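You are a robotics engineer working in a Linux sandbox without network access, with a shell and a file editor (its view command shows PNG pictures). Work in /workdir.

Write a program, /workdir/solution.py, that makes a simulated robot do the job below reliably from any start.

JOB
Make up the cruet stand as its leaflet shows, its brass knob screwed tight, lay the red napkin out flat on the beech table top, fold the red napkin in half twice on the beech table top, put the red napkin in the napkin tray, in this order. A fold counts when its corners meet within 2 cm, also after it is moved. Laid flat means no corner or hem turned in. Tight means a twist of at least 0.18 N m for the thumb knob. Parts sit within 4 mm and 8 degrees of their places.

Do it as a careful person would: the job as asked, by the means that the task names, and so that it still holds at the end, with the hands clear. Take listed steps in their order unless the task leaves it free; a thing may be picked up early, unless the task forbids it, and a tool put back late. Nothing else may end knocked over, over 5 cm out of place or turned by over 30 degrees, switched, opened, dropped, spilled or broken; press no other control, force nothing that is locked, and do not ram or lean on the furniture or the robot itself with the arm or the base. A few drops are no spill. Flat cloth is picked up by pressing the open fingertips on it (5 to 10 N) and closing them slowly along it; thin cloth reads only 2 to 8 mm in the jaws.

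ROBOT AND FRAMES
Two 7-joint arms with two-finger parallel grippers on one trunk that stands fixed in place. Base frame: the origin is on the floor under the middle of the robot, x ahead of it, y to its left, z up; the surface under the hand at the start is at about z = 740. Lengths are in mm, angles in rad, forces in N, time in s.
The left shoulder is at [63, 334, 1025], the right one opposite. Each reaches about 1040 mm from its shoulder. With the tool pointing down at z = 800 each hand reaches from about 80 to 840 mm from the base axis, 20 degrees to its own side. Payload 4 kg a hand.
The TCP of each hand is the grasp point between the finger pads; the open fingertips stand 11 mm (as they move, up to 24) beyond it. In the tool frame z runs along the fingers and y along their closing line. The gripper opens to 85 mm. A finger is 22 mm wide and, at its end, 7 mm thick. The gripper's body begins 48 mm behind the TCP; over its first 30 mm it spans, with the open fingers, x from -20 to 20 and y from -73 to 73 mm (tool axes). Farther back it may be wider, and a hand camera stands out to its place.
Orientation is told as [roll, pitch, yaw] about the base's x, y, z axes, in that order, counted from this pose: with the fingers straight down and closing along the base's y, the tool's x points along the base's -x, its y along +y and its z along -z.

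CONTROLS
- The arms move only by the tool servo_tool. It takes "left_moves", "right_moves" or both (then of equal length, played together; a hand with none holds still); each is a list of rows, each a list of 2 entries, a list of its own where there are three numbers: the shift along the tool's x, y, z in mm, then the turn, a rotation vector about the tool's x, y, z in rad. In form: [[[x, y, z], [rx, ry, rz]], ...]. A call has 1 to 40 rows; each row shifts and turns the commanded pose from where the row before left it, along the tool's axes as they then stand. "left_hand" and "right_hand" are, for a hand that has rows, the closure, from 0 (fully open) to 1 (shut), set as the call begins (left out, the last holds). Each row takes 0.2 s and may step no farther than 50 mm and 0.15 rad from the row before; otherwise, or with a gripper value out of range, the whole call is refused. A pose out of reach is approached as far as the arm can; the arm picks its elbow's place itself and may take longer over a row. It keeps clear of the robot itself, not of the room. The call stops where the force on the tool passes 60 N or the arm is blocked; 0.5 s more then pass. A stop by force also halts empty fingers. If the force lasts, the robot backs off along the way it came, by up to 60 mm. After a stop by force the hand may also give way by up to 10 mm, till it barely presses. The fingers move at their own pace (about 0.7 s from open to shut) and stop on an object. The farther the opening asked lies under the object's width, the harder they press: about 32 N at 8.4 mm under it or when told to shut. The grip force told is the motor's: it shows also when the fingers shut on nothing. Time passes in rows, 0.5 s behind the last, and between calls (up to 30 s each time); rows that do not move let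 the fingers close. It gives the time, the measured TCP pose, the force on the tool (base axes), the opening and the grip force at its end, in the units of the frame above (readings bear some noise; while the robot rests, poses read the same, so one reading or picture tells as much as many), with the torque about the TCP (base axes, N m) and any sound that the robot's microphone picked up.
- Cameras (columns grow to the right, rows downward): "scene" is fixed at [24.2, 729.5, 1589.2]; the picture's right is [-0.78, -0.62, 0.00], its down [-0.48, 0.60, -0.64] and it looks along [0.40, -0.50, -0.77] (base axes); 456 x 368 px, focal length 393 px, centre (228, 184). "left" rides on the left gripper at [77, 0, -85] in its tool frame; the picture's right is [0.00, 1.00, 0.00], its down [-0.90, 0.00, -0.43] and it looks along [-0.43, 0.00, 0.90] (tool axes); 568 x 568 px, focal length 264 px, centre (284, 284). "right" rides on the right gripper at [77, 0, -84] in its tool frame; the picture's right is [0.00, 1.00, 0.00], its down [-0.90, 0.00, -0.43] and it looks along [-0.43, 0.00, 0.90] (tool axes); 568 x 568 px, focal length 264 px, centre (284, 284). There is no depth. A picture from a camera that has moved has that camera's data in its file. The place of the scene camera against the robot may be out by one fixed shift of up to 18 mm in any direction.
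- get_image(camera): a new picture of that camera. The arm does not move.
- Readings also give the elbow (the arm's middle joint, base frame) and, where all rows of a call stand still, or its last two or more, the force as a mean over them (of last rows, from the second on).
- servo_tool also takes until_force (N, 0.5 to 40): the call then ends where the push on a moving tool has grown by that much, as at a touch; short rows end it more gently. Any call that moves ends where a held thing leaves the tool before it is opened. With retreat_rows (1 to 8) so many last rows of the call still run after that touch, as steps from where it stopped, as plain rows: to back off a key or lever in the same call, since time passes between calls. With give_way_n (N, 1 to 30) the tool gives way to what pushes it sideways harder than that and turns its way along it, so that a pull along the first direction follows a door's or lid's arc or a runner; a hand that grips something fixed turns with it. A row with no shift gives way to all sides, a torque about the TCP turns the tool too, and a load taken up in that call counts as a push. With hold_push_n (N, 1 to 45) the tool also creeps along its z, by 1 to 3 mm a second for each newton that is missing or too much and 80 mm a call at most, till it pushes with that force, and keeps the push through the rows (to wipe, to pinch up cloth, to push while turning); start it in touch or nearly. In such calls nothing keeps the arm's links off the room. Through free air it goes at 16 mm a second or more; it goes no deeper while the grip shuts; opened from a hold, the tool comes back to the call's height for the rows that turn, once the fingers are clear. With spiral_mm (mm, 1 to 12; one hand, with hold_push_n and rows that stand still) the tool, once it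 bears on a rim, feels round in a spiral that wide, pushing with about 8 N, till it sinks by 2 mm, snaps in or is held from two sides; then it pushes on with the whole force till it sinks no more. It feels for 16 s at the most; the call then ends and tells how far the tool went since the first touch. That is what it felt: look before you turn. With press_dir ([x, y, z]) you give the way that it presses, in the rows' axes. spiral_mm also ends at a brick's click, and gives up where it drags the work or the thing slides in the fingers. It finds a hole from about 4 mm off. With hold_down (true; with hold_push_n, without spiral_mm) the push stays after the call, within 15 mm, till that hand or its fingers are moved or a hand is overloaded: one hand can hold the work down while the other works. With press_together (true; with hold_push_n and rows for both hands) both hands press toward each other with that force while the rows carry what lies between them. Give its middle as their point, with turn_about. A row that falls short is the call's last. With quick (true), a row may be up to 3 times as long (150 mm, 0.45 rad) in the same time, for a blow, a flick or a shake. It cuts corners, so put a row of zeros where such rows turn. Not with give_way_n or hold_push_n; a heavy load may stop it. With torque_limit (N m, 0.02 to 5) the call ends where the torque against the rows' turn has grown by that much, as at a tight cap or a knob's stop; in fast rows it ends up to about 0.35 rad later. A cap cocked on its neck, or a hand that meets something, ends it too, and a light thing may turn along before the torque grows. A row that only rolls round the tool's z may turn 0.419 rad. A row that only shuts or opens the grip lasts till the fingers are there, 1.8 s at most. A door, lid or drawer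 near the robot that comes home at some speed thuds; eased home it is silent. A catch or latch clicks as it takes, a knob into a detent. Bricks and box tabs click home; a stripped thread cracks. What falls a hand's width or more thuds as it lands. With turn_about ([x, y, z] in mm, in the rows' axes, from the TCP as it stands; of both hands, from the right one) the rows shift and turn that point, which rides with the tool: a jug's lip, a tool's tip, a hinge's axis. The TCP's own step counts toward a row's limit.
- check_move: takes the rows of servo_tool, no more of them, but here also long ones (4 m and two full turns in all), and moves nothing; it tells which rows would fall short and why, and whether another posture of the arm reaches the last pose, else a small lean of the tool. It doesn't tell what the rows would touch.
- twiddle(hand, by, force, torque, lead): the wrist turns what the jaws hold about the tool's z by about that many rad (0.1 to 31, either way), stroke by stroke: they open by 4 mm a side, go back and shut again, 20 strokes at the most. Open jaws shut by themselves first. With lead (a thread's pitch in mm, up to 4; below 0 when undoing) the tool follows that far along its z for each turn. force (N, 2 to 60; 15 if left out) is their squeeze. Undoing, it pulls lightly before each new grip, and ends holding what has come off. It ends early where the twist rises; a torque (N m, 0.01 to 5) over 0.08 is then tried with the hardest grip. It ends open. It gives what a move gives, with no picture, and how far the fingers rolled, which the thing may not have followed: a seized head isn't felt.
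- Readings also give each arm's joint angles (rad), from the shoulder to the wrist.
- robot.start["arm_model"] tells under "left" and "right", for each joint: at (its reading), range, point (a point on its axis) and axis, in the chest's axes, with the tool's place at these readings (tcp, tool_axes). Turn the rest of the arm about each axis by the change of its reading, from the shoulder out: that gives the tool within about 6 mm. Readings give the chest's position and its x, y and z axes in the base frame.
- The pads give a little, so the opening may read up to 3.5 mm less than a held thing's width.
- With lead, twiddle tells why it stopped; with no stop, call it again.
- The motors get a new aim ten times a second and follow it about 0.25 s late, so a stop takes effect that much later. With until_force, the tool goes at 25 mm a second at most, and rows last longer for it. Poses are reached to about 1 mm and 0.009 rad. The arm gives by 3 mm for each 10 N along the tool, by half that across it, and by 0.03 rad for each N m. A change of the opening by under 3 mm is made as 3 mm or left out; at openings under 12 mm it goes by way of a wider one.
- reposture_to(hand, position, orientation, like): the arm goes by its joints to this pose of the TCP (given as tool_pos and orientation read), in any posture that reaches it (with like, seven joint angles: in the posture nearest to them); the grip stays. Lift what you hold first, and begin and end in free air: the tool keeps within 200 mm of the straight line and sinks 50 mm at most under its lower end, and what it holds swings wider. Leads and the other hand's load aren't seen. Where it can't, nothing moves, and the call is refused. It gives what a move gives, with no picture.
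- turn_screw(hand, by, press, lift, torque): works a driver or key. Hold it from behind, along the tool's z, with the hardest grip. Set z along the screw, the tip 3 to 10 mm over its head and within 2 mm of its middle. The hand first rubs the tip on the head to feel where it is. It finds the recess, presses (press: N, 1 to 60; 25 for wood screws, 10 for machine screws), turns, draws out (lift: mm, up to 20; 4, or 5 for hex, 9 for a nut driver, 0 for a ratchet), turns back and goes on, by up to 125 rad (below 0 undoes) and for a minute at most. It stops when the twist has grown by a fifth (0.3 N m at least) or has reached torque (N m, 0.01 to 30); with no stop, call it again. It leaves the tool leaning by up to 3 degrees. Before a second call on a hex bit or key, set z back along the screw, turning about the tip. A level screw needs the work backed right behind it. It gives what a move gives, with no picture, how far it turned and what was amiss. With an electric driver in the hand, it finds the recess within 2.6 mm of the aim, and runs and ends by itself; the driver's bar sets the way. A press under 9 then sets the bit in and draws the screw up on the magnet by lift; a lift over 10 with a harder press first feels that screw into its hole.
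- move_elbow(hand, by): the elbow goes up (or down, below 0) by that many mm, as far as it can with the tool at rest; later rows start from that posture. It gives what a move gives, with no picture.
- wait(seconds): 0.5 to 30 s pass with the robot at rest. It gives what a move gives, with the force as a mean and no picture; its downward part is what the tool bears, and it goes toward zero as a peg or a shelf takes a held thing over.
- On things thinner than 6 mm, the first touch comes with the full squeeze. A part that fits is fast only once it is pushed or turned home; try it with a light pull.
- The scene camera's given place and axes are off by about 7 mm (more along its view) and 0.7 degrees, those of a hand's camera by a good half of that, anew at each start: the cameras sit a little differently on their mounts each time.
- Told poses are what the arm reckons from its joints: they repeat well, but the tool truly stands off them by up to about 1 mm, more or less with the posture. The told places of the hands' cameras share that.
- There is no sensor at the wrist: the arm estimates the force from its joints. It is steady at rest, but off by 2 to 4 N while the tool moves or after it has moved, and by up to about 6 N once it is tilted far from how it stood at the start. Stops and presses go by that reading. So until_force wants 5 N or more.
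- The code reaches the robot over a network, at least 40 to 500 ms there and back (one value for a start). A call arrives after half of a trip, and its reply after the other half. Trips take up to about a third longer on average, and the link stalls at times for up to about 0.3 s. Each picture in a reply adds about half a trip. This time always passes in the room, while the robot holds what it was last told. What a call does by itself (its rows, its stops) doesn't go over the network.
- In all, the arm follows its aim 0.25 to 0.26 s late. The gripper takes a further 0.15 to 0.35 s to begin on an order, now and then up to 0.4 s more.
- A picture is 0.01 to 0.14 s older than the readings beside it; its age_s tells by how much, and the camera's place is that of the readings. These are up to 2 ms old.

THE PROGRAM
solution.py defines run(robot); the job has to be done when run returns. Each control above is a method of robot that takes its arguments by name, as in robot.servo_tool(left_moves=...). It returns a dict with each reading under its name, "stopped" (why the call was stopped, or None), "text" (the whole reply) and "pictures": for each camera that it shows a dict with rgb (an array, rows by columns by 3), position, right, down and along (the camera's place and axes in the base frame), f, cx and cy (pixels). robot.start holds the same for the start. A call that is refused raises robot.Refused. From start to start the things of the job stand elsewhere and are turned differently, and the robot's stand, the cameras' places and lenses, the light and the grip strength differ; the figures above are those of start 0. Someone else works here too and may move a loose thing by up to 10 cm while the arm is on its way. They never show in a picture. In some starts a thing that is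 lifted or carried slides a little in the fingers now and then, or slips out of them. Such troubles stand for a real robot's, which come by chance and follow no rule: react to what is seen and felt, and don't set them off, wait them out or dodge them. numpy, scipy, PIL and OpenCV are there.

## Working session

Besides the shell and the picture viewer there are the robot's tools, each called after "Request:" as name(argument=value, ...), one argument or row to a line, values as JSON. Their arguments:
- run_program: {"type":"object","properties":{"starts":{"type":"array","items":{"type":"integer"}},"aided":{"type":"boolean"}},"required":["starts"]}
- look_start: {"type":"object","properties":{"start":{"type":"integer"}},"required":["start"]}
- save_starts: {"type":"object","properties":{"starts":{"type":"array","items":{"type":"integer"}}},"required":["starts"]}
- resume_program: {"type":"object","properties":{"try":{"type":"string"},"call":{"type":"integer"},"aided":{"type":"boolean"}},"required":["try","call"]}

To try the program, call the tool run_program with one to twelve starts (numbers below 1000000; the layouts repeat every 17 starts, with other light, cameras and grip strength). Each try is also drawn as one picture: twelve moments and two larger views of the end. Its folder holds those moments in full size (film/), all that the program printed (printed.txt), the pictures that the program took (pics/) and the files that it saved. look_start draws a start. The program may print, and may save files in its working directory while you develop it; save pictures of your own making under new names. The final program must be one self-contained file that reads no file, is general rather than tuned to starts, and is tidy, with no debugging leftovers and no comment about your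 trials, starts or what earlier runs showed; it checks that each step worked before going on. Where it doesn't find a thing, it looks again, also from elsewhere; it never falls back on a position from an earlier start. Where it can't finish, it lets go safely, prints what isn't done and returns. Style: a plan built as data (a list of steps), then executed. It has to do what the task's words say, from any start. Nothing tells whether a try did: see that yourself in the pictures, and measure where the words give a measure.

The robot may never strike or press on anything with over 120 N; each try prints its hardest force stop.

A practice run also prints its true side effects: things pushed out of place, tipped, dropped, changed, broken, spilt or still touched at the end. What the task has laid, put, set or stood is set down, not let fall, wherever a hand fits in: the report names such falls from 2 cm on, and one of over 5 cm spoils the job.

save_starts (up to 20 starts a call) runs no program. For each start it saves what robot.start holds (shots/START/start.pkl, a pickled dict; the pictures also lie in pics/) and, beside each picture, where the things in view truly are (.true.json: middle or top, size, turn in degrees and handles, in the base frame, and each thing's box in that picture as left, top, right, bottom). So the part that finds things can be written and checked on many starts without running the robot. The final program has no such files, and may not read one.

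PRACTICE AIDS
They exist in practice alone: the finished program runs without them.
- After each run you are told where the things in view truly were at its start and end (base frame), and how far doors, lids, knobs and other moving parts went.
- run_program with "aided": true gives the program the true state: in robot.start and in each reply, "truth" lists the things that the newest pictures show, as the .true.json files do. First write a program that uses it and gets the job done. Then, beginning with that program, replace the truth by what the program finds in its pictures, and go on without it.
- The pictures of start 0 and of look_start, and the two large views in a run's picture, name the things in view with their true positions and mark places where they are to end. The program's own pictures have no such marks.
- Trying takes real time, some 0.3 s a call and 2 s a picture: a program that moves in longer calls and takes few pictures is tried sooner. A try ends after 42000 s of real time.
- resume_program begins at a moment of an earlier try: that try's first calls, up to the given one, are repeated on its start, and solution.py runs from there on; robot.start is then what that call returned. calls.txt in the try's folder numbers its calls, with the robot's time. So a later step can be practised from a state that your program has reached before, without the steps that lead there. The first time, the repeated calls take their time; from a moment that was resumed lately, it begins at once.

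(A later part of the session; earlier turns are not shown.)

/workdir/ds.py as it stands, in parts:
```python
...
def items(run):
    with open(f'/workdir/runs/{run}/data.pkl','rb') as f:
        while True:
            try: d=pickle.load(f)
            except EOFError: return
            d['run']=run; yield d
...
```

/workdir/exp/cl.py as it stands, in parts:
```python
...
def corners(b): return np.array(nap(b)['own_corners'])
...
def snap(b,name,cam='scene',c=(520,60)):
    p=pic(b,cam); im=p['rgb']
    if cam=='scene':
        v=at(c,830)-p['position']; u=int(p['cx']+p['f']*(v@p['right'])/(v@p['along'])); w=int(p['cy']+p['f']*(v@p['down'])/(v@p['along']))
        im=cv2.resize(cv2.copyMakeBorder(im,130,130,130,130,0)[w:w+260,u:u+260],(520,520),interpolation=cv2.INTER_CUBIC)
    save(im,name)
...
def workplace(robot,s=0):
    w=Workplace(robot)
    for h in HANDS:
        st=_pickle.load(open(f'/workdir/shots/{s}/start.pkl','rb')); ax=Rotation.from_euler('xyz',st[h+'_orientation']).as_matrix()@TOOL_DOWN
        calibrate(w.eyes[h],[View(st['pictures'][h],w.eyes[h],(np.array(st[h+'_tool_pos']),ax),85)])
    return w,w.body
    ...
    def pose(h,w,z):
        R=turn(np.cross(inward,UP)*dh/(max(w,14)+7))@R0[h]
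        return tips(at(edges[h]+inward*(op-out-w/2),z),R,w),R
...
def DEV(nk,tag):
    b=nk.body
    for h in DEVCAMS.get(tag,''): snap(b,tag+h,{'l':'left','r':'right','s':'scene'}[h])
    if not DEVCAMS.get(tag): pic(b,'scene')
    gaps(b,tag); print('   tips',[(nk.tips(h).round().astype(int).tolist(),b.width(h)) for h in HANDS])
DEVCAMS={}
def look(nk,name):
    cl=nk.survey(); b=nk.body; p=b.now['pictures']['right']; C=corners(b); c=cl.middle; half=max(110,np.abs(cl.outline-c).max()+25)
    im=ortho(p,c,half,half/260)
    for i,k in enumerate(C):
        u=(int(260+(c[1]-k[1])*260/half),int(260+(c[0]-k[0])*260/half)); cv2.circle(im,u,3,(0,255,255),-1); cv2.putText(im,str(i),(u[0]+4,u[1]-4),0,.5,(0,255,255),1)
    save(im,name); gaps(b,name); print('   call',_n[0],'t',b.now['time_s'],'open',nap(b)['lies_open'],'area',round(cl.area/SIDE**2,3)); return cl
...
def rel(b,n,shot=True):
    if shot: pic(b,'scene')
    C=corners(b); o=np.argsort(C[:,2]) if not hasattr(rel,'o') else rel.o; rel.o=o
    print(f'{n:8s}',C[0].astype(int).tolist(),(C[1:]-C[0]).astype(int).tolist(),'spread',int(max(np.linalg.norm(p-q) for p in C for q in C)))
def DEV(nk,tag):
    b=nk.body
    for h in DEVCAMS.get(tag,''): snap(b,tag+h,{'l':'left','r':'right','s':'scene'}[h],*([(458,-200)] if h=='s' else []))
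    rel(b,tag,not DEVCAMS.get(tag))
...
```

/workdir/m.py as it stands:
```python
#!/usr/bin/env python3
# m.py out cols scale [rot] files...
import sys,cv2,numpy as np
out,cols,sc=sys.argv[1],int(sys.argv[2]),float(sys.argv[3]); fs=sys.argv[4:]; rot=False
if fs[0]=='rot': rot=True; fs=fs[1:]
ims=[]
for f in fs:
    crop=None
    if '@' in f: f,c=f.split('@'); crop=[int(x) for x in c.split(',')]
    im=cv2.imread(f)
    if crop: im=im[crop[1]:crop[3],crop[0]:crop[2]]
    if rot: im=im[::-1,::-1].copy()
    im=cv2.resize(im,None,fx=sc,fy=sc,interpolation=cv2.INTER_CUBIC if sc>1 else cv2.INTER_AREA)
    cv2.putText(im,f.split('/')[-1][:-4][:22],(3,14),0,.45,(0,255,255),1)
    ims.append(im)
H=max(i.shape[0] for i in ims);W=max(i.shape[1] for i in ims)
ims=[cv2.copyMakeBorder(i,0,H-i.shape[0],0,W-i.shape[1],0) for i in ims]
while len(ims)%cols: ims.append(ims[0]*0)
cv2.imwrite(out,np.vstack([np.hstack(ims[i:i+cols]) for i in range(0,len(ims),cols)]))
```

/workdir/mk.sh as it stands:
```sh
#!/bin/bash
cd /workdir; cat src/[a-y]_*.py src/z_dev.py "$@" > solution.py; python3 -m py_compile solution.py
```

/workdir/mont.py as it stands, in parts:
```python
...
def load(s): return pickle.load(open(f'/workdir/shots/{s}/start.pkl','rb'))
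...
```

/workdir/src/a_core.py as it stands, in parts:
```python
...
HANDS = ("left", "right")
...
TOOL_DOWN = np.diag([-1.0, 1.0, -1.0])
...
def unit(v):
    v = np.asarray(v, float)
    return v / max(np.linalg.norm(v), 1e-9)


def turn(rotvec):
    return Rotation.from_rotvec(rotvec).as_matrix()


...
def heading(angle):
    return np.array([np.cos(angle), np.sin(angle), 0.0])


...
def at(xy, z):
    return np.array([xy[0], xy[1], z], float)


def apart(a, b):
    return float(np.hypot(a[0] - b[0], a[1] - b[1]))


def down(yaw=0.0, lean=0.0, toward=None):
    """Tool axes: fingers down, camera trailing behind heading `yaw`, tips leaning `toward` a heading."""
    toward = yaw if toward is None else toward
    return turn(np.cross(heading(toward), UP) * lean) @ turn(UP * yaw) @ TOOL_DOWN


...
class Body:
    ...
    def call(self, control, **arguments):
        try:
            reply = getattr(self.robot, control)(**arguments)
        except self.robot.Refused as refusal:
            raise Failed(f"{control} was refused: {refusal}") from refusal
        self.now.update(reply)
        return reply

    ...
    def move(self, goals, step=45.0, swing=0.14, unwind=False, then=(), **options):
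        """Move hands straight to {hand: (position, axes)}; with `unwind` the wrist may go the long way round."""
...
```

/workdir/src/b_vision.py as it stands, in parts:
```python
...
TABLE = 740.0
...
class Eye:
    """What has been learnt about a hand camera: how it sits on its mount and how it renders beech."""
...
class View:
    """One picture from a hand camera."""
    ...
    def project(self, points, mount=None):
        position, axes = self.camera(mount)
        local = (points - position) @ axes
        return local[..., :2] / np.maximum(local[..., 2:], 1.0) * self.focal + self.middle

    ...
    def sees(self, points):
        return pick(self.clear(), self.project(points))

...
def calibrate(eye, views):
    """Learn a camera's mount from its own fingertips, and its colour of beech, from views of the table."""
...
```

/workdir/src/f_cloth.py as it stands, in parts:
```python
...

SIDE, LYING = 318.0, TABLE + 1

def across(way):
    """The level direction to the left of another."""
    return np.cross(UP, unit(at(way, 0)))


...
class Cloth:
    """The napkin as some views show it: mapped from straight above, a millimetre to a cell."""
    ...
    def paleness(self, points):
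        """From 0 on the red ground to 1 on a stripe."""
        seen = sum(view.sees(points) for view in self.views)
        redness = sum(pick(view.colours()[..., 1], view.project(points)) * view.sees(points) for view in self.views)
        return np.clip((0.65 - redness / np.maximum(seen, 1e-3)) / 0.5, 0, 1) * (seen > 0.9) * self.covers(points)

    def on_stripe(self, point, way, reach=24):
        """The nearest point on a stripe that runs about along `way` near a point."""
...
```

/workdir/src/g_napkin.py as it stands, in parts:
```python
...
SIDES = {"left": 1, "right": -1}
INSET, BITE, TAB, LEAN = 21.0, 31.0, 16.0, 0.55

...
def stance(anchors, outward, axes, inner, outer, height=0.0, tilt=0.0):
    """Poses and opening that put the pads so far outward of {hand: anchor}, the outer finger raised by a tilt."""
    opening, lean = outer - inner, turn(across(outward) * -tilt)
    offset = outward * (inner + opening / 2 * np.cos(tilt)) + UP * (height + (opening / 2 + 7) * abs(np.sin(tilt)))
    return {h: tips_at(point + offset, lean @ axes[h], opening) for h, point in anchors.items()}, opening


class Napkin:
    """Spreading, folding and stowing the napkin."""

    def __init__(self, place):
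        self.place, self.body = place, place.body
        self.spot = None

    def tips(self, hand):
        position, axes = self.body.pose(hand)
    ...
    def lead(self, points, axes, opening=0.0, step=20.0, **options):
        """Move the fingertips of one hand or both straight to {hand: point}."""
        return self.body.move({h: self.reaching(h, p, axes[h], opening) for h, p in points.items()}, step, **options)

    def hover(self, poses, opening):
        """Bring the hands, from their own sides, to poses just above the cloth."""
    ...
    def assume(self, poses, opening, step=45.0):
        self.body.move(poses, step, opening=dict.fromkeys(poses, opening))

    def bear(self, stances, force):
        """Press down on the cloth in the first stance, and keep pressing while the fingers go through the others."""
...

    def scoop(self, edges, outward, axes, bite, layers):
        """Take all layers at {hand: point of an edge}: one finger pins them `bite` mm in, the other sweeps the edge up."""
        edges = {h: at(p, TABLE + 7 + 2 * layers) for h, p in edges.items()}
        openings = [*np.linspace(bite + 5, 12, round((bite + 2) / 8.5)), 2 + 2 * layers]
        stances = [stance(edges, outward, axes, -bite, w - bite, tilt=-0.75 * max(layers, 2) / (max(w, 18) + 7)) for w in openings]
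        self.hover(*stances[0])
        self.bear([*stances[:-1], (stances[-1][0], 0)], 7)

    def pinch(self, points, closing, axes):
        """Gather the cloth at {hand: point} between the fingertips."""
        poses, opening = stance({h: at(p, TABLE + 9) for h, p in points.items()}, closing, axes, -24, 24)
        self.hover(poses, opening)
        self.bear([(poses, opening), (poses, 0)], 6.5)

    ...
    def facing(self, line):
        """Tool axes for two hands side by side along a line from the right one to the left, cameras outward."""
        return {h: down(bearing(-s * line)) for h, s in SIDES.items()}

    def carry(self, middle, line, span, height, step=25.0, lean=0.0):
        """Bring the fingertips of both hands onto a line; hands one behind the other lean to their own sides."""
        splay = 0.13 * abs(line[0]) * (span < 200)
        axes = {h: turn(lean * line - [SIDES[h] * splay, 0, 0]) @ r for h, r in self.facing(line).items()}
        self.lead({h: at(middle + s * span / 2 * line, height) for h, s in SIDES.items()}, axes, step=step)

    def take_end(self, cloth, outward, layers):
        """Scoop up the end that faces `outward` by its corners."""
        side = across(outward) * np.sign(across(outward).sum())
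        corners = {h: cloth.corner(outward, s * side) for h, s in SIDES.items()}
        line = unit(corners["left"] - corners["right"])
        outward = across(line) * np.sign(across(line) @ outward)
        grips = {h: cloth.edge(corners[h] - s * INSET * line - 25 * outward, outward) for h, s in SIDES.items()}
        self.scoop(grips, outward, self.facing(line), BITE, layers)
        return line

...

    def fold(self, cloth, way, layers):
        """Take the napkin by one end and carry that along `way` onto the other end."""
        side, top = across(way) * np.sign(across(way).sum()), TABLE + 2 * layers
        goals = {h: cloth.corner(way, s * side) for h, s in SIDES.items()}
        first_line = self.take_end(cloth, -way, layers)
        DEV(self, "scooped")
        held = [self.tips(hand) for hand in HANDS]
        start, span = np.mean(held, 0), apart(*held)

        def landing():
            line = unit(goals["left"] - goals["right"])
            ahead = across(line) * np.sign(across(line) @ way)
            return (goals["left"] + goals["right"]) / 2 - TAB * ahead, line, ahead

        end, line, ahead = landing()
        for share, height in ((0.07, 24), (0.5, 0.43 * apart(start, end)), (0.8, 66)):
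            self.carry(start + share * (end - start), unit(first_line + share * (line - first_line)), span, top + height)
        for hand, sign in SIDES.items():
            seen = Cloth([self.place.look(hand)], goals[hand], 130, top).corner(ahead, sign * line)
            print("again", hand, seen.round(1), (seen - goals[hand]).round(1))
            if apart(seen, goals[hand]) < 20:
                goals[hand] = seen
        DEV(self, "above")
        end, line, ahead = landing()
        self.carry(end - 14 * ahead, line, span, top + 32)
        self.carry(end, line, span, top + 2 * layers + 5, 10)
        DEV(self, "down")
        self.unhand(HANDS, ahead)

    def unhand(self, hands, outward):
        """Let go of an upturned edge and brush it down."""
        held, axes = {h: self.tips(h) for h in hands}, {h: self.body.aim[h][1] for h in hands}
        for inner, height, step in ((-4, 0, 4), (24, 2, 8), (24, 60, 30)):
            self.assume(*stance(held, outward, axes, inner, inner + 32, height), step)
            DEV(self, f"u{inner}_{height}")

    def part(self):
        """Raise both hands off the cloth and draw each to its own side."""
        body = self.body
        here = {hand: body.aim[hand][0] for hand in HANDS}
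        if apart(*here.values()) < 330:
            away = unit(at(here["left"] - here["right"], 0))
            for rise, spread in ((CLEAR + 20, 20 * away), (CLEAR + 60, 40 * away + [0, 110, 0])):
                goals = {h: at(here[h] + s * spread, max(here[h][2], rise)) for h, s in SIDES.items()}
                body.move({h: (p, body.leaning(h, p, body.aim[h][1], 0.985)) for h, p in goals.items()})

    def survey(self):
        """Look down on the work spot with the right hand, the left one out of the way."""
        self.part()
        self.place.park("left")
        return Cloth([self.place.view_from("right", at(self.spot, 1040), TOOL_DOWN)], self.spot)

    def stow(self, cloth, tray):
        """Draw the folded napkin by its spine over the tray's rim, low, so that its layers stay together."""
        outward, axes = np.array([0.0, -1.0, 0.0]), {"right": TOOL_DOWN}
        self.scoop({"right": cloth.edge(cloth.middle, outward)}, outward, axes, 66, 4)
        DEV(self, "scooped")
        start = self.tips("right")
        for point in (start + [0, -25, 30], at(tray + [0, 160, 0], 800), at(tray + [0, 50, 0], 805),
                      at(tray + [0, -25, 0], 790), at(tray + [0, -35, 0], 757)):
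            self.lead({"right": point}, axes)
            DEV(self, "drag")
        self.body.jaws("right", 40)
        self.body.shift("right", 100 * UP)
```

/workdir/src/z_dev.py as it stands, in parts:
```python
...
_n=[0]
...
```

```bash
cd /workdir && python3 - <<'E'
p='src/g_napkin.py'; s=open(p).read()
a=s.index('    def fold(self'); b=s.index('    def part(self')
s=s[:a]+'''    def fold(self, cloth, way, layers):
        """Take the napkin by one end and carry that along `way` onto the other end."""
        side, top = across(way) * np.sign(across(way).sum()), TABLE + 2 * layers
        goals = {h: cloth.corner(way, s * side) for h, s in SIDES.items()}
        first_line = self.take_end(cloth, -way, layers)
        DEV(self, "scooped")
        held = [self.tips(hand) for hand in HANDS]
        start, span = np.mean(held, 0), apart(*held)
        line, ahead = crosswise(goals, way)
        end = (goals["left"] + goals["right"]) / 2 - SHORT * ahead
        for share, height in ((0.07, 24), (0.5, 95), (0.9, 50), (1, 2 * layers + 9)):
            self.carry(start + share * (end - start), unit(first_line + share * (line - first_line)), span, top + height)
        DEV(self, "probe")
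        tabs = {}
        for hand, sign in SIDES.items():
            seen, tips = Cloth([self.place.look(hand)], goals[hand], 160, top + 1), self.tips(hand)
            corner = seen.corner(ahead, sign * line)
            print("again", hand, corner.round(1), (corner - goals[hand]).round(1))
            if apart(corner, goals[hand]) < 25:
                goals[hand] = corner
            stripe = seen.on_stripe(tips - 61 * ahead + 7 * sign * line, line, 27)
            tabs[hand] = (stripe - tips) @ ahead + 5 * CELL
        print("tabs", tabs)
        line, ahead = crosswise(goals, way)
        middle = (goals["left"] + goals["right"]) / 2
        for short, height in ((12, 22), (0, 2 * layers + 5)):
            self.spread({h: at(middle + s * span / 2 * line - (tabs[h] + short) * ahead, top + height)
                         for h, s in SIDES.items()}, line, 10)
        DEV(self, "down")
        print("down at call", _n[0])
        self.unhand(ahead, top + 2 * layers, max(tabs.values()))

    def unhand(self, outward, level, tab):
        """Let go of an upturned edge and brush it down."""
        held, axes = {h: at(self.tips(h), level) for h in HANDS}, {h: self.body.aim[h][1] for h in HANDS}
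        for inner, height, step in ((-4, 3, 4), (4, 3, 4), (14, 10, 4), (tab + 6, 8, 6), (tab + 6, 40, 30)):
            self.assume(*stance(held, outward, axes, inner, inner + 36, height), step)
            DEV(self, f"u{inner:.0f}_{height}")

'''+s[b:]
s=s.replace("INSET, BITE, TAB, LEAN = 21.0, 31.0, 16.0, 0.55","INSET, BITE, SHORT, LEAN = 21.0, 46.0, 62.0, 0.55")
s=s.replace('''class Napkin:''','''def crosswise(points, way):
    """The direction from the right hand's point to the left one's, and the one square to it that is nearest to `way`."""
    line = unit(at(points["left"] - points["right"], 0))
    return line, across(line) * np.sign(across(line) @ way)


class Napkin:''')
a=s.index('    def carry(self'); b=s.index('    def take_end(self')
s=s[:a]+'''    def spread(self, points, line, step=25.0, lean=0.0):
        """Bring the fingertips to {hand: point} on a line; hands one behind the other lean to their own sides."""
        splay = 0.13 * abs(line[0]) * (apart(*points.values()) < 200)
        axes = {h: turn(lean * line - [SIDES[h] * splay, 0, 0]) @ r for h, r in self.facing(line).items()}
        self.lead(points, axes, step=step)

    def carry(self, middle, line, span, height, step=25.0, lean=0.0):
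        self.spread({h: at(middle + s * span / 2 * line, height) for h, s in SIDES.items()}, line, step, lean)

'''+s[b:]
s=s.replace('''        line = unit(corners["left"] - corners["right"])
        outward = across(line) * np.sign(across(line) @ outward)
''','''        line, outward = crosswise(corners, outward)
''')
s=s.replace("self.scoop(grips, outward, self.facing(line), BITE, layers)","self.scoop(grips, outward, self.facing(line), BITE if layers > 1 else 34, layers)")
open(p,'w').write(s)
p='src/f_cloth.py'; s=open(p).read()
s=s.replace("SIDE, LYING = 318.0, TABLE + 1","SIDE, CELL, LYING = 318.0, 19.7, TABLE + 1")
open(p,'w').write(s)
E
cat > exp/h4.py <<'E'
DEVCAMS.update({'probe':'lr','u-4_3':'lr'})
def run(robot):
    w,b=workplace(robot); nk=Napkin(w); X,Y=np.eye(3)[:2]
    nk.spot=np.array([480.,110,741]); cl=nk.survey(); print(corners(b).astype(int).tolist())
    nk.fold(cl,-X,1)
    nk.spot=np.array([420.,110,741]); cl=look(nk,'fold1')
    nk.fold(cl,Y,2)
    nk.spot=np.array([420.,150,741]); cl=look(nk,'fold2'); rel(b,'end',False)
E
./mk.sh exp/cl.py exp/h4.py
cat > fm.sh <<'E'
#!/bin/bash
# hand crops + fold views of the latest run in one picture
cd /workdir; d=$(ls -d runs/*/ | tail -1); rm -f v/a.png v/b.png v/c.png
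n=$(ls $d/s??_*l.png 2>/dev/null | wc -l)
[ $n -gt 0 ] && python3 m.py v/b.png $n 0.8 $(for p in $d/s??_*l.png $d/s??_*r.png; do echo $p@134,190,434,390; done)
python3 m.py v/c.png 4 0.7 $(ls $d/s??_*.png | grep -v '[lr].png')
python3 - <<'P'
import cv2,numpy as np,os
I=[cv2.imread(f) for f in('v/b.png','v/c.png') if os.path.exists(f)]; w=max(i.shape[1] for i in I)
cv2.imwrite('v/a.png',np.vstack([np.pad(i,((0,0),(0,w-i.shape[1]),(0,0))) for i in I]))
P
E
chmod +x fm.sh
```

```text
(no output)
```

Request:
resume_program(
  try="060_start0",
  call=173,
  aided=true,
)

```text
start 0: the program crashed; ended at 452 s after 22 calls; force stops 0; side effects: tt napkin is still touched; picture: runs/080_start0/film.png
truly, at the start (base frame, mm): cruet stand middle [625.0, 358.0, 803.0], turned -108.0 degrees; handle post middle [487.0, 543.0, 796.0], turned -90.0 degrees; salt shaker middle [344.0, 370.0, 778.0], turned -42.0 degrees; pepper shaker middle [376.0, 288.0, 778.0], turned 62.0 degrees; sesame oil cruet middle [481.0, 378.0, 784.0], turned -110.0 degrees; rice vinegar cruet middle [376.0, 443.0, 784.0], turned -11.0 degrees; thumb knob middle [441.0, 585.0, 751.0], turned -153.0 degrees; red napkin middle [765.0, -213.0, 770.0], its own corners [[749.0, -84.0, 759.0], [663.0, -251.0, 756.0], [801.0, -341.0, 757.0], [862.0, -172.0, 757.0]], 32% lying open; beech table top top [648.0, 100.0, 740.0], turned -90.0 degrees; napkin tray top [458.0, -220.0, 745.0], turned -90.0 degrees; napkin tray middle [458.0, -220.0, 754.0], turned -90.0 degrees; peg board middle [457.0, 543.0, 755.0], turned -90.0 degrees; leaflet middle [848.0, 332.0, 873.0], turned -89.0 degrees
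truly, at the end (base frame, mm): cruet stand middle [625.0, 358.0, 803.0], turned -108.0 degrees; handle post middle [487.0, 543.0, 796.0], turned -90.0 degrees; salt shaker middle [344.0, 370.0, 778.0], turned -42.0 degrees; pepper shaker middle [335.0, 536.0, 778.0], turned 61.0 degrees; sesame oil cruet middle [481.0, 378.0, 784.0], turned -110.0 degrees; rice vinegar cruet middle [376.0, 443.0, 784.0], turned -11.0 degrees; thumb knob middle [441.0, 585.0, 751.0], turned -153.0 degrees; red napkin middle [414.0, 108.0, 745.0], its own corners [[388.0, 270.0, 753.0], [331.0, 269.0, 749.0], [315.0, -34.0, 741.0], [388.0, -39.0, 753.0]], 54% lying open; beech table top top [648.0, 100.0, 740.0], turned -90.0 degrees; napkin tray middle [458.0, -220.0, 754.0], turned -90.0 degrees; peg board middle [457.0, 543.0, 755.0], turned -90.0 degrees; linen basket middle [764.0, -214.0, 758.0], turned -111.0 degrees
[[643, 271, 741], [328, 265, 748], [323, -37, 741], [641, -44, 741]]
scooped  [[610, 269, 741], [329, 267, 748], [322, -36, 741], [611, -39, 741]]
   tips [([609, 251, 741], 2.6), ([610, -25, 741], 3.3)]
probe    [[388, 270, 753], [331, 269, 749], [315, -34, 741], [388, -39, 753]]
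again left [326.8 268.8 743. ] [0.7 6.8 2. ]
Traceback (most recent call last):
  File "solution.py", line 1930, in run
    nk.fold(cl,-X,1)
    ~~~~~~~^^^^^^^^^
  File "solution.py", line 1641, in fold
    stripe = seen.on_stripe(tips - 61 * ahead + 7 * sign * line, line, 27)
  File "solution.py", line 1459, in on_stripe
    raise Failed("the napkin's middle stripe cannot be made out")
<run_path>.Failed: the napkin's middle stripe cannot be made out
```

```bash
cd /workdir && ./fm.sh
```

```text
Traceback (most recent call last):
  File "/workdir/m.py", line 5, in <module>
    if fs[0]=='rot': rot=True; fs=fs[1:]
       ~~^^^
IndexError: list index out of range
```

View /workdir/v/a.png

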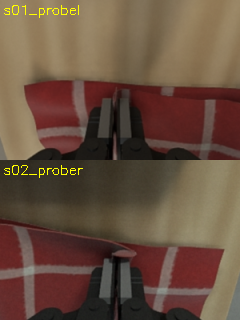

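```bash
cd /workdir && cat > dv.py <<'E'
"""offline: exec the sources, load the hand views of a run"""
import glob,pickle,cv2,numpy as np,re
exec(''.join(open(f).read() for f in sorted(glob.glob('/workdir/src/[a-y]_*.py'))))
def records(run):
    with open(glob.glob(f'/workdir/runs/{run}*/data.pkl')[0] if '_' not in run else f'/workdir/runs/{run}/data.pkl','rb') as f:
        while True:
            try: yield pickle.load(f)
            except EOFError: return
def eyes(s):
    E={}
    st=pickle.load(open(f'/workdir/shots/{s}/start.pkl','rb'))
    for h in HANDS:
        E[h]=Eye(); ax=Rotation.from_euler('xyz',st[h+'_orientation']).as_matrix()@TOOL_DOWN
        calibrate(E[h],[View(st['pictures'][h],E[h],(np.array(st[h+'_tool_pos']),ax),85)])
    return E
def view(r,E):
    p=dict(r['pic']); p['rgb']=cv2.imdecode(p['png'],1); h=r['cam']; n=r['now']
    v=View(p,E[h],(np.array(n[h+'_tool_pos']),Rotation.from_euler('xyz',n[h+'_orientation']).as_matrix()@TOOL_DOWN),n[h+'_grip_width']); v.rgb=p['rgb']; v.n=r['n']; v.cam=h
    t=[t for t in r['truth'] or [] if t['name']=='red napkin']; v.C=np.array(t[0]['own_corners']) if t else None; v.open=t[0].get('lies_open') if t else None
    return v
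def views(run,s=0):
    E=eyes(s); return [view(r,E) for r in records(run) if r['cam']!='scene']
def top(v,pts):
    px=v.project(pts).astype(np.float32); return cv2.remap(v.rgb,px[...,0],px[...,1],cv2.INTER_LINEAR)
def up(im): return np.ascontiguousarray(im[::-1,::-1])
E
python3 - <<'E'
from dv import *
V=views('080'); v=V[-1]; c=Cloth([v],np.array([326,262,741.]),160,743)
g=lambda a:np.dstack([a*255]*3).astype(np.uint8)
cv2.imwrite('v/a.png',np.hstack([up(x) for x in (top(v,c.plane)[...,::-1],g(c.mask),g(v.sees(c.plane)),g(c.paleness(c.plane)))]))
E
```

```text
(no output)
```

View /workdir/v/a.png

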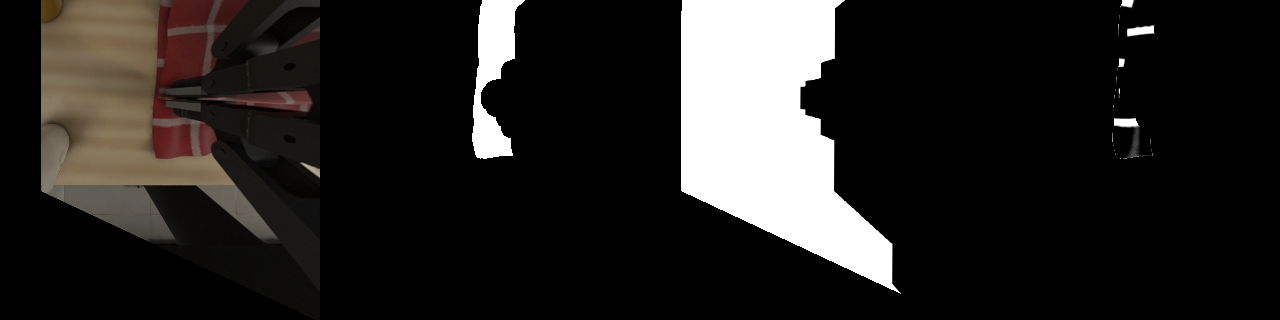

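```bash
cd /workdir && sed -i 's/tips - 61 \* ahead + 7 \* sign \* line/tips - 61 * ahead - 6 * sign * line/' src/g_napkin.py && ./mk.sh exp/cl.py exp/h4.py
```

```text
(no output)
```

Request:
resume_program(
  try="060_start0",
  call=173,
  aided=true,
)

```text
start 0: the program ran to its end; ended at 541 s after 84 calls; force stops 0; side effects: none; picture: runs/081_start0/film.png
truly, at the start (base frame, mm): cruet stand middle [625.0, 358.0, 803.0], turned -108.0 degrees; handle post middle [487.0, 543.0, 796.0], turned -90.0 degrees; salt shaker middle [344.0, 370.0, 778.0], turned -42.0 degrees; pepper shaker middle [376.0, 288.0, 778.0], turned 62.0 degrees; sesame oil cruet middle [481.0, 378.0, 784.0], turned -110.0 degrees; rice vinegar cruet middle [376.0, 443.0, 784.0], turned -11.0 degrees; thumb knob middle [441.0, 585.0, 751.0], turned -153.0 degrees; red napkin middle [765.0, -213.0, 770.0], its own corners [[749.0, -84.0, 759.0], [663.0, -251.0, 756.0], [801.0, -341.0, 757.0], [862.0, -172.0, 757.0]], 32% lying open; beech table top top [648.0, 100.0, 740.0], turned -90.0 degrees; napkin tray top [458.0, -220.0, 745.0], turned -90.0 degrees; napkin tray middle [458.0, -220.0, 754.0], turned -90.0 degrees; peg board middle [457.0, 543.0, 755.0], turned -90.0 degrees; leaflet middle [848.0, 332.0, 873.0], turned -89.0 degrees
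truly, at the end (base frame, mm): cruet stand middle [625.0, 358.0, 803.0], turned -108.0 degrees; handle post middle [487.0, 543.0, 796.0], turned -90.0 degrees; salt shaker middle [342.0, 375.0, 778.0], turned -35.0 degrees; pepper shaker middle [335.0, 536.0, 778.0], turned 61.0 degrees; sesame oil cruet middle [481.0, 378.0, 784.0], turned -110.0 degrees; rice vinegar cruet middle [376.0, 443.0, 784.0], turned -11.0 degrees; thumb knob middle [441.0, 585.0, 751.0], turned -153.0 degrees; red napkin middle [389.0, 210.0, 744.0], its own corners [[333.0, 303.0, 745.0], [334.0, 297.0, 743.0], [317.0, 273.0, 754.0], [336.0, 312.0, 745.0]], 29% lying open; beech table top top [648.0, 100.0, 740.0], turned -90.0 degrees; napkin tray top [458.0, -220.0, 745.0], turned -90.0 degrees; peg board middle [457.0, 543.0, 755.0], turned -90.0 degrees
[[643, 271, 741], [328, 265, 748], [323, -37, 741], [641, -44, 741]]
scooped  [[608, 269, 741], [328, 266, 748], [322, -36, 741], [610, -39, 741]]
   tips [([608, 252, 741], 2.6), ([609, -25, 741], 2.3)]
probe    [[388, 268, 754], [330, 269, 749], [316, -34, 741], [388, -40, 753]]
again left [326.  269.8 743. ] [0.4 8.  2. ]
again right [316.8 -32.2 743. ] [-8.  5.  2.]
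tabs {'left': np.float64(34.500000000000014), 'right': np.float64(37.499999999999964)}
down     [[361, 273, 749], [330, 270, 749], [310, -33, 741], [355, -34, 748]]
   tips [([361, 256, 749], 2.3), ([356, -19, 748], 2.0)]
down at call 27
u-4_3    [[343, 271, 763], [330, 273, 748], [309, -32, 741], [334, -33, 768]]
u4_3     [[339, 272, 758], [330, 271, 749], [309, -33, 741], [320, -34, 755]]
u14_10   [[339, 272, 758], [330, 271, 749], [309, -33, 741], [320, -34, 755]]
u43_8    [[334, 272, 757], [330, 271, 749], [309, -33, 741], [315, -34, 751]]
u43_40   [[334, 272, 757], [330, 271, 749], [309, -33, 741], [318, -34, 753]]
fold1    [[334, 272, 757], [330, 271, 749], [309, -33, 741], [318, -34, 753]] gaps [9, 15, 306, 304, 306, 305]
   call 43 t 481.3 open 0.5 area 0.481
scooped  [[336, 271, 758], [331, 271, 749], [317, -1, 741], [323, 0, 747]]
   tips [([456, -20, 741], 4.3), ([342, 1, 741], 10.6)]
probe    [[338, 282, 758], [333, 277, 750], [323, 173, 747], [328, 204, 764]]
again left [481.  258.1 745. ] [-3.  -5.2  4. ]
again right [327.6 288.2 745. ] [ 0.4 14.5  4. ]
tabs {'left': np.float64(46.99999999999998), 'right': np.float64(19.000000000000014)}
down     [[340, 299, 759], [336, 294, 750], [314, 219, 746], [328, 262, 760]]
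   tips [([452, 215, 753], 4.0), ([345, 265, 753], 10.6)]
down at call 68
u-4_3    [[336, 301, 753], [336, 295, 749], [315, 220, 746], [331, 264, 757]]
u4_3     [[334, 302, 747], [334, 297, 744], [315, 220, 746], [333, 275, 758]]
u14_10   [[335, 302, 750], [335, 296, 747], [316, 220, 745], [337, 288, 762]]
u53_8    [333, 303, 745] [[1, -6, -2], [-16, -30, 9], [3, 9, 0]] spread 44
u53_40   [333, 303, 745] [[1, -6, -2], [-16, -30, 9], [3, 9, 0]] spread 44
fold2    [[333, 303, 745], [334, 297, 743], [317, 273, 754], [336, 312, 745]] gaps [6, 44, 9, 31, 35, 15]
   call 84 t 540.2 open 0.29 area 0.262
end      [333, 303, 745] [[1, -6, -2], [-16, -30, 9], [3, 9, 0]] spread 44
```

```bash
cd /workdir && ./fm.sh
```

```text
(no output)
```

View /workdir/v/a.png

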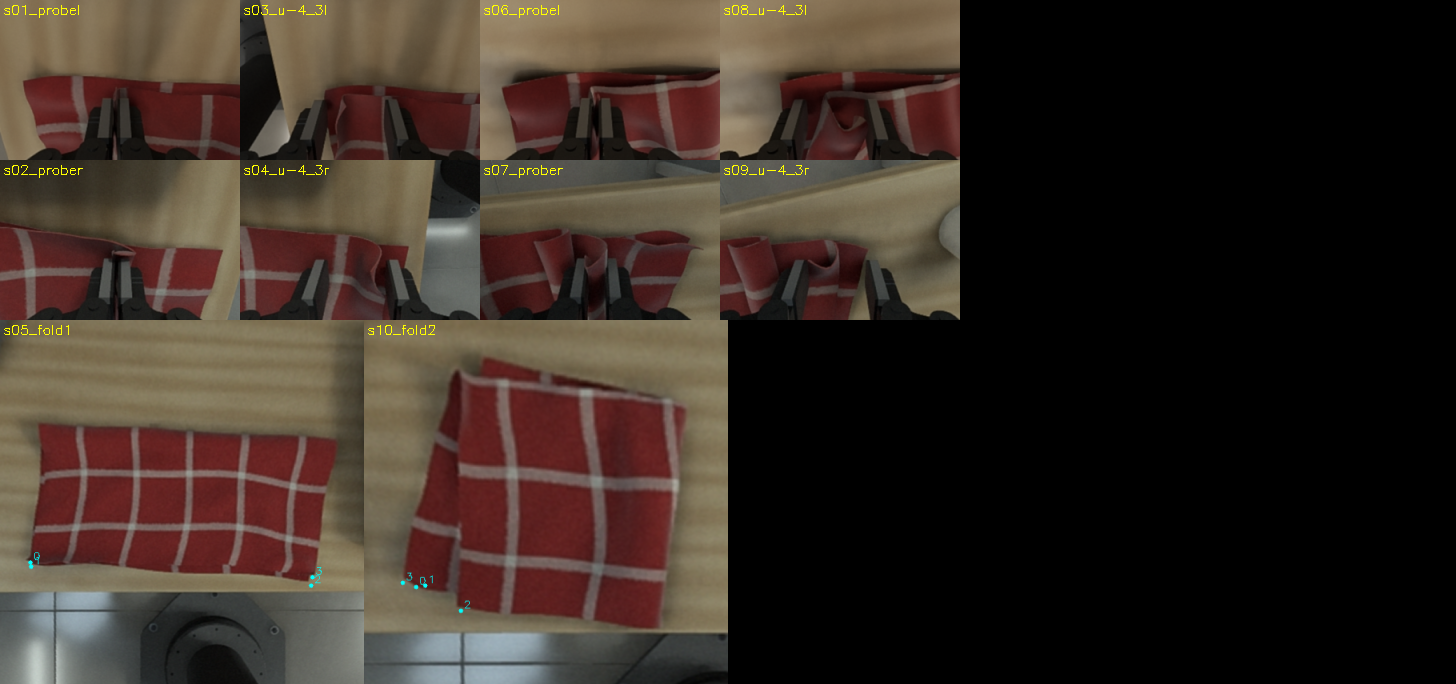

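```bash
cd /workdir
python3 - <<'E'
p='src/g_napkin.py'; s=open(p).read()
a=s.index('    def scoop(self'); b=s.index('    def pinch(self')
s=s[:a]+'''    def scoop(self, edges, outward, axes, layers, bite=BITE):
        """Take all layers at {hand: point of an edge}: one finger pins them, the other pushes the edge into a ridge."""
        body, edges = self.body, {h: at(p, TABLE + 7 + 2 * layers) for h, p in edges.items()}
        stances = [stance(edges, outward, axes, -bite, w - bite, tilt=-0.75 * max(layers, 2) / (w + 7))
                   for w in np.linspace(bite + 5, 22, round((bite - 10) / 8.5))]
        self.hover(*stances[0])
        self.bear(stances, 7)
        poses, opening = stance({h: at(p, self.tips(h)[2] + LIFT) for h, p in edges.items()}, outward, axes, -bite, 22 - bite)
        for _ in range(2):
            body.move({h: (body.aim[h][0] + p - body.pose(h)[0], r) for h, (p, r) in poses.items()})
        DEV(self, "lifted", 2)
        body.move({h: (body.aim[h][0] + 3 * outward, None) for h in poses}, 1, opening=dict.fromkeys(poses, 0))

'''+s[b:]
a=s.index('    def fold(self'); b=s.index('    def unhand(self')
s=s[:a]+'''    def fold(self, cloth, way, layers):
        """Take the napkin by one end and carry that along `way` onto the other end."""
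        side, top = across(way) * np.sign(across(way).sum()), TABLE + 2 * layers
        goals = {h: cloth.corner(way, s * side) for h, s in SIDES.items()}
        first_line = self.take_end(cloth, -way, layers)
        DEV(self, "scooped")
        held = [self.tips(hand) for hand in HANDS]
        start, span = np.mean(held, 0), apart(*held)
        line, ahead = crosswise(goals, way)
        end = (goals["left"] + goals["right"]) / 2 - TAB * ahead
        for share, height in ((0.08, 28), (0.5, 0.43 * apart(start, end)), (0.8, 66)):
            self.carry(start + share * (end - start), unit(first_line + share * (line - first_line)), span, top + height)
        for hand, sign in SIDES.items():
            corner = Cloth([self.place.look(hand)], goals[hand], 130, top).corner(ahead, sign * line)
            print("again", hand, corner.round(1), (corner - goals[hand]).round(1))
            if apart(corner, goals[hand]) < 25:
                goals[hand] = corner
        DEV(self, "above")
        line, ahead = crosswise(goals, way)
        end = (goals["left"] + goals["right"]) / 2 - TAB * ahead
        self.carry(end - 14 * ahead, line, span, top + 36)
        self.carry(end, line, span, top + 2 * layers + 8, 10)
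        DEV(self, "down")
        print("down at call", _n[0])
        self.unhand(ahead, top + 2 * layers, TAB)

'''+s[b:]
s=s.replace("INSET, BITE, SHORT, LEAN = 21.0, 46.0, 62.0, 0.55","INSET, BITE, TAB, LIFT, LEAN = 21.0, 47.0, 36.0, 4.0, 0.55")
s=s.replace("self.scoop(grips, outward, self.facing(line), BITE if layers > 1 else 34, layers)","self.scoop(grips, outward, self.facing(line), layers)")
s=s.replace("outward, axes, 66, 4)","outward, axes, 4, 66)")
open(p,'w').write(s)
E
cat > exp/h5.py <<'E'
DEVCAMS.update({'lifted':'lr','scooped':'lr','down':'lr','u-4_3':'lr','u14_10':'lr'})
def run(robot):
    w,b=workplace(robot); nk=Napkin(w); X,Y=np.eye(3)[:2]
    nk.spot=np.array([420.,110,741]); cl=nk.survey()
    nk.fold(cl,Y,2)
    nk.spot=np.array([420.,150,741]); cl=look(nk,'fold2'); rel(b,'end',False)
E
./mk.sh exp/cl.py exp/h5.py
```

```text
(no output)
```

Request:
resume_program(
  try="081_start0",
  call=216,
  aided=true,
)

```text
start 0: the program ran to its end; ended at 551 s after 51 calls; force stops 0; side effects: none; picture: runs/082_start0/film.png
truly, at the start (base frame, mm): cruet stand middle [625.0, 358.0, 803.0], turned -108.0 degrees; handle post middle [487.0, 543.0, 796.0], turned -90.0 degrees; salt shaker middle [344.0, 370.0, 778.0], turned -42.0 degrees; pepper shaker middle [376.0, 288.0, 778.0], turned 62.0 degrees; sesame oil cruet middle [481.0, 378.0, 784.0], turned -110.0 degrees; rice vinegar cruet middle [376.0, 443.0, 784.0], turned -11.0 degrees; thumb knob middle [441.0, 585.0, 751.0], turned -153.0 degrees; red napkin middle [765.0, -213.0, 770.0], its own corners [[749.0, -84.0, 759.0], [663.0, -251.0, 756.0], [801.0, -341.0, 757.0], [862.0, -172.0, 757.0]], 32% lying open; beech table top top [648.0, 100.0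, 740.0], turned -90.0 degrees; napkin tray top [458.0, -220.0, 745.0], turned -90.0 degrees; napkin tray middle [458.0, -220.0, 754.0], turned -90.0 degrees; peg board middle [457.0, 543.0, 755.0], turned -90.0 degrees; leaflet middle [848.0, 332.0, 873.0], turned -89.0 degrees
truly, at the end (base frame, mm): cruet stand middle [625.0, 358.0, 803.0], turned -108.0 degrees; handle post middle [487.0, 543.0, 796.0], turned -90.0 degrees; salt shaker middle [344.0, 370.0, 778.0], turned -42.0 degrees; pepper shaker middle [335.0, 536.0, 778.0], turned 61.0 degrees; sesame oil cruet middle [481.0, 378.0, 784.0], turned -110.0 degrees; rice vinegar cruet middle [376.0, 443.0, 784.0], turned -11.0 degrees; thumb knob middle [441.0, 585.0, 751.0], turned -153.0 degrees; red napkin middle [387.0, 204.0, 744.0], its own corners [[326.0, 288.0, 743.0], [333.0, 288.0, 742.0], [316.0, 275.0, 759.0], [323.0, 295.0, 756.0]], 28% lying open; beech table top top [648.0, 100.0, 740.0], turned -90.0 degrees; napkin tray top [458.0, -220.0, 745.0], turned -90.0 degrees; peg board middle [457.0, 543.0, 755.0], turned -90.0 degrees
lifted   [[335, 272, 757], [330, 272, 749], [315, -19, 741], [319, -15, 754]]
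scooped  [[332, 262, 761], [330, 271, 749], [315, -6, 740], [322, -7, 757]]
   tips [([454, -30, 743], 9.6), ([340, -10, 744], 2.3)]
again left [469.5 254.2 744. ] [-16.   -9.5   3. ]
again right [329.3 273.5 744. ] [1.4 0.1 3. ]
above    [[328, 267, 761], [331, 275, 749], [321, 189, 806], [328, 186, 823]]
down     [326, 285, 752] [[9, 1, -4], [-13, -47, 2], [-6, -49, 19]] spread 57
   tips [([452, 221, 757], 2.3), ([338, 236, 758], 2.3)]
down at call 34
u-4_3    [327, 286, 753] [[8, 0, -4], [-15, -53, -8], [-9, -56, -7]] spread 58
u4_3     [326, 287, 748] [[8, 0, -1], [-12, -26, 12], [-7, -23, 17]] spread 35
u14_10   [326, 288, 743] [[7, 0, -1], [-11, -16, 17], [-3, 3, 15]] spread 30
u42_8    [326, 288, 743] [[7, 0, -1], [-10, -8, 12], [-3, 6, 13]] spread 22
u42_40   [326, 288, 743] [[7, 0, -1], [-10, -13, 16], [-3, 7, 13]] spread 27
fold2    [[326, 288, 743], [333, 288, 742], [316, 275, 759], [323, 295, 756]] gaps [7, 21, 15, 27, 22, 18]
   call 51 t 550.5 open 0.28 area 0.255
end      [326, 288, 743] [[7, 0, -1], [-10, -13, 16], [-3, 7, 13]] spread 27
```

```bash
cd /workdir && ./fm.sh
```

```text
(no output)
```

View /workdir/v/a.png

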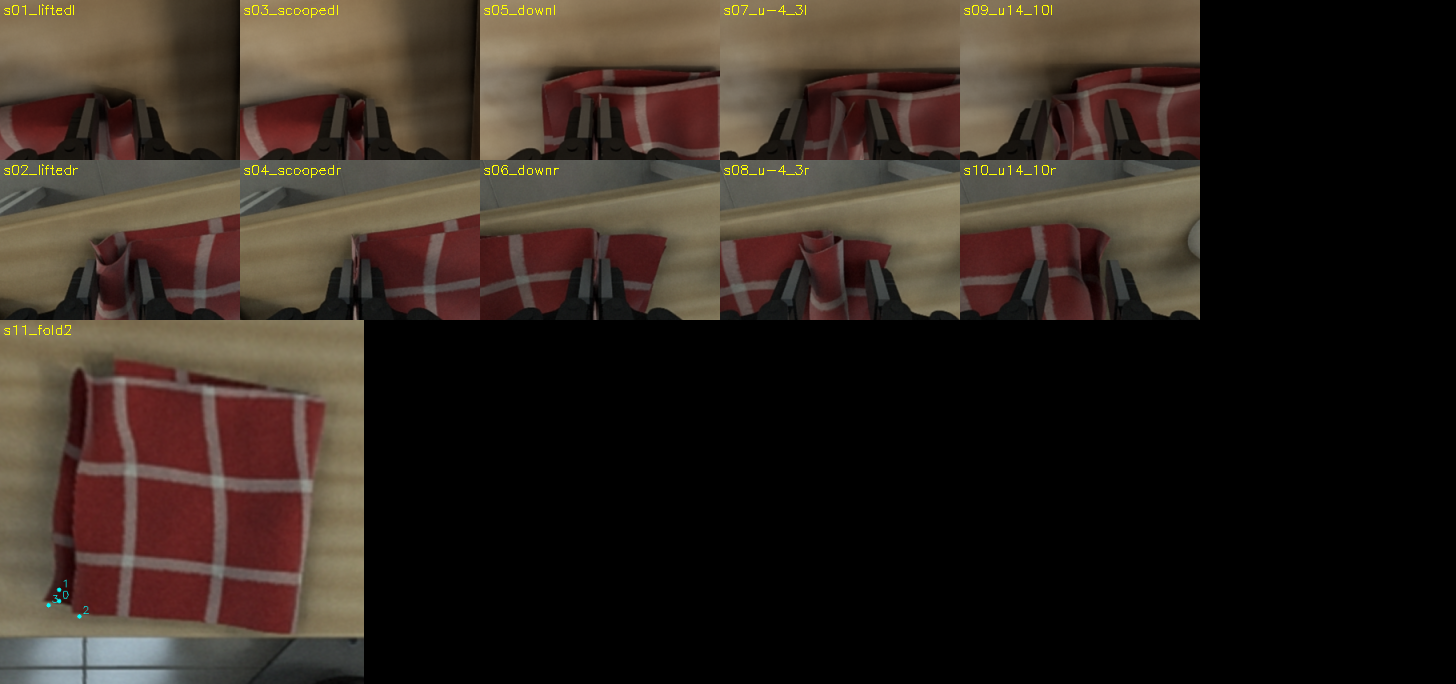

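```bash
cd /workdir; cat > exp/h6.py <<'E'
def run(robot):
    w,b=workplace(robot); nk=Napkin(w); X,Y=np.eye(3)[:2]
    A={'right':down(-0.1)}; out=heading(np.pi/2-0.1); held={'right':np.array([338.,290-36,748])}
    st=[stance(held,out,A,-20,o) for o in (5,15,25,35,45,55)]
    nk.hover(*stance(held,out,A,-20,5,8)); DEV(nk,'hover')
    nk.bear(st[:1],6); DEV(nk,'pin')
    nk.bear(st[:4],6); DEV(nk,'s35')
    b.call('wait',seconds=3); nk.assume(*stance(held,out,A,-20,35,40)); DEV(nk,'off')
    nk.assume(*stance(held,out,A,-20,15,8)); nk.bear(st[1:],6); DEV(nk,'s55'); nk.assume(*stance(held,out,A,-20,55,60)); DEV(nk,'off')
    snap(b,'offr','right'); b.call('wait',seconds=10); DEV(nk,'later')
E
./mk.sh exp/cl.py exp/h6.py
```

```text
(no output)
```

Request:
resume_program(
  try="082_start0",
  call=267,
  aided=true,
)

```text
start 0: the program ran to its end; ended at 595 s after 26 calls; force stops 0; side effects: none; picture: runs/083_start0/film.png
truly, at the start (base frame, mm): cruet stand middle [625.0, 358.0, 803.0], turned -108.0 degrees; handle post middle [487.0, 543.0, 796.0], turned -90.0 degrees; salt shaker middle [344.0, 370.0, 778.0], turned -42.0 degrees; pepper shaker middle [376.0, 288.0, 778.0], turned 62.0 degrees; sesame oil cruet middle [481.0, 378.0, 784.0], turned -110.0 degrees; rice vinegar cruet middle [376.0, 443.0, 784.0], turned -11.0 degrees; thumb knob middle [441.0, 585.0, 751.0], turned -153.0 degrees; red napkin middle [765.0, -213.0, 770.0], its own corners [[749.0, -84.0, 759.0], [663.0, -251.0, 756.0], [801.0, -341.0, 757.0], [862.0, -172.0, 757.0]], 32% lying open; beech table top top [648.0, 100.0, 740.0], turned -90.0 degrees; napkin tray top [458.0, -220.0, 745.0], turned -90.0 degrees; napkin tray middle [458.0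, -220.0, 754.0], turned -90.0 degrees; peg board middle [457.0, 543.0, 755.0], turned -90.0 degrees; leaflet middle [848.0, 332.0, 873.0], turned -89.0 degrees
truly, at the end (base frame, mm): cruet stand middle [625.0, 358.0, 803.0], turned -108.0 degrees; handle post middle [487.0, 543.0, 796.0], turned -90.0 degrees; salt shaker middle [344.0, 370.0, 778.0], turned -42.0 degrees; pepper shaker middle [335.0, 536.0, 778.0], turned 61.0 degrees; sesame oil cruet middle [481.0, 378.0, 784.0], turned -110.0 degrees; rice vinegar cruet middle [376.0, 443.0, 784.0], turned -11.0 degrees; thumb knob middle [441.0, 585.0, 751.0], turned -153.0 degrees; red napkin middle [387.0, 209.0, 744.0], its own corners [[325.0, 293.0, 743.0], [332.0, 293.0, 742.0], [314.0, 282.0, 753.0], [322.0, 307.0, 749.0]], 28% lying open; beech table top top [648.0, 100.0, 740.0], turned -90.0 degrees; napkin tray top [458.0, -220.0, 745.0], turned -90.0 degrees; peg board middle [457.0, 543.0, 755.0], turned -90.0 degrees
hover    [326, 288, 743] [[7, 0, -1], [-10, -13, 16], [-3, 6, 13]] spread 27
pin      [327, 288, 742] [[6, 1, -2], [-12, -10, 12], [-4, 8, 13]] spread 25
s35      [328, 294, 741] [[6, 0, -1], [-12, -9, 11], [-4, 14, 0]] spread 26
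off      [327, 293, 743] [[6, 0, -1], [-12, -9, 10], [-3, 13, 6]] spread 24
s55      [325, 293, 743] [[7, 0, -1], [-12, -10, 8], [-3, 14, 6]] spread 25
off      [325, 293, 743] [[7, 0, -1], [-11, -11, 10], [-3, 14, 6]] spread 26
later    [325, 293, 743] [[7, 0, -1], [-11, -11, 10], [-3, 14, 6]] spread 26
```

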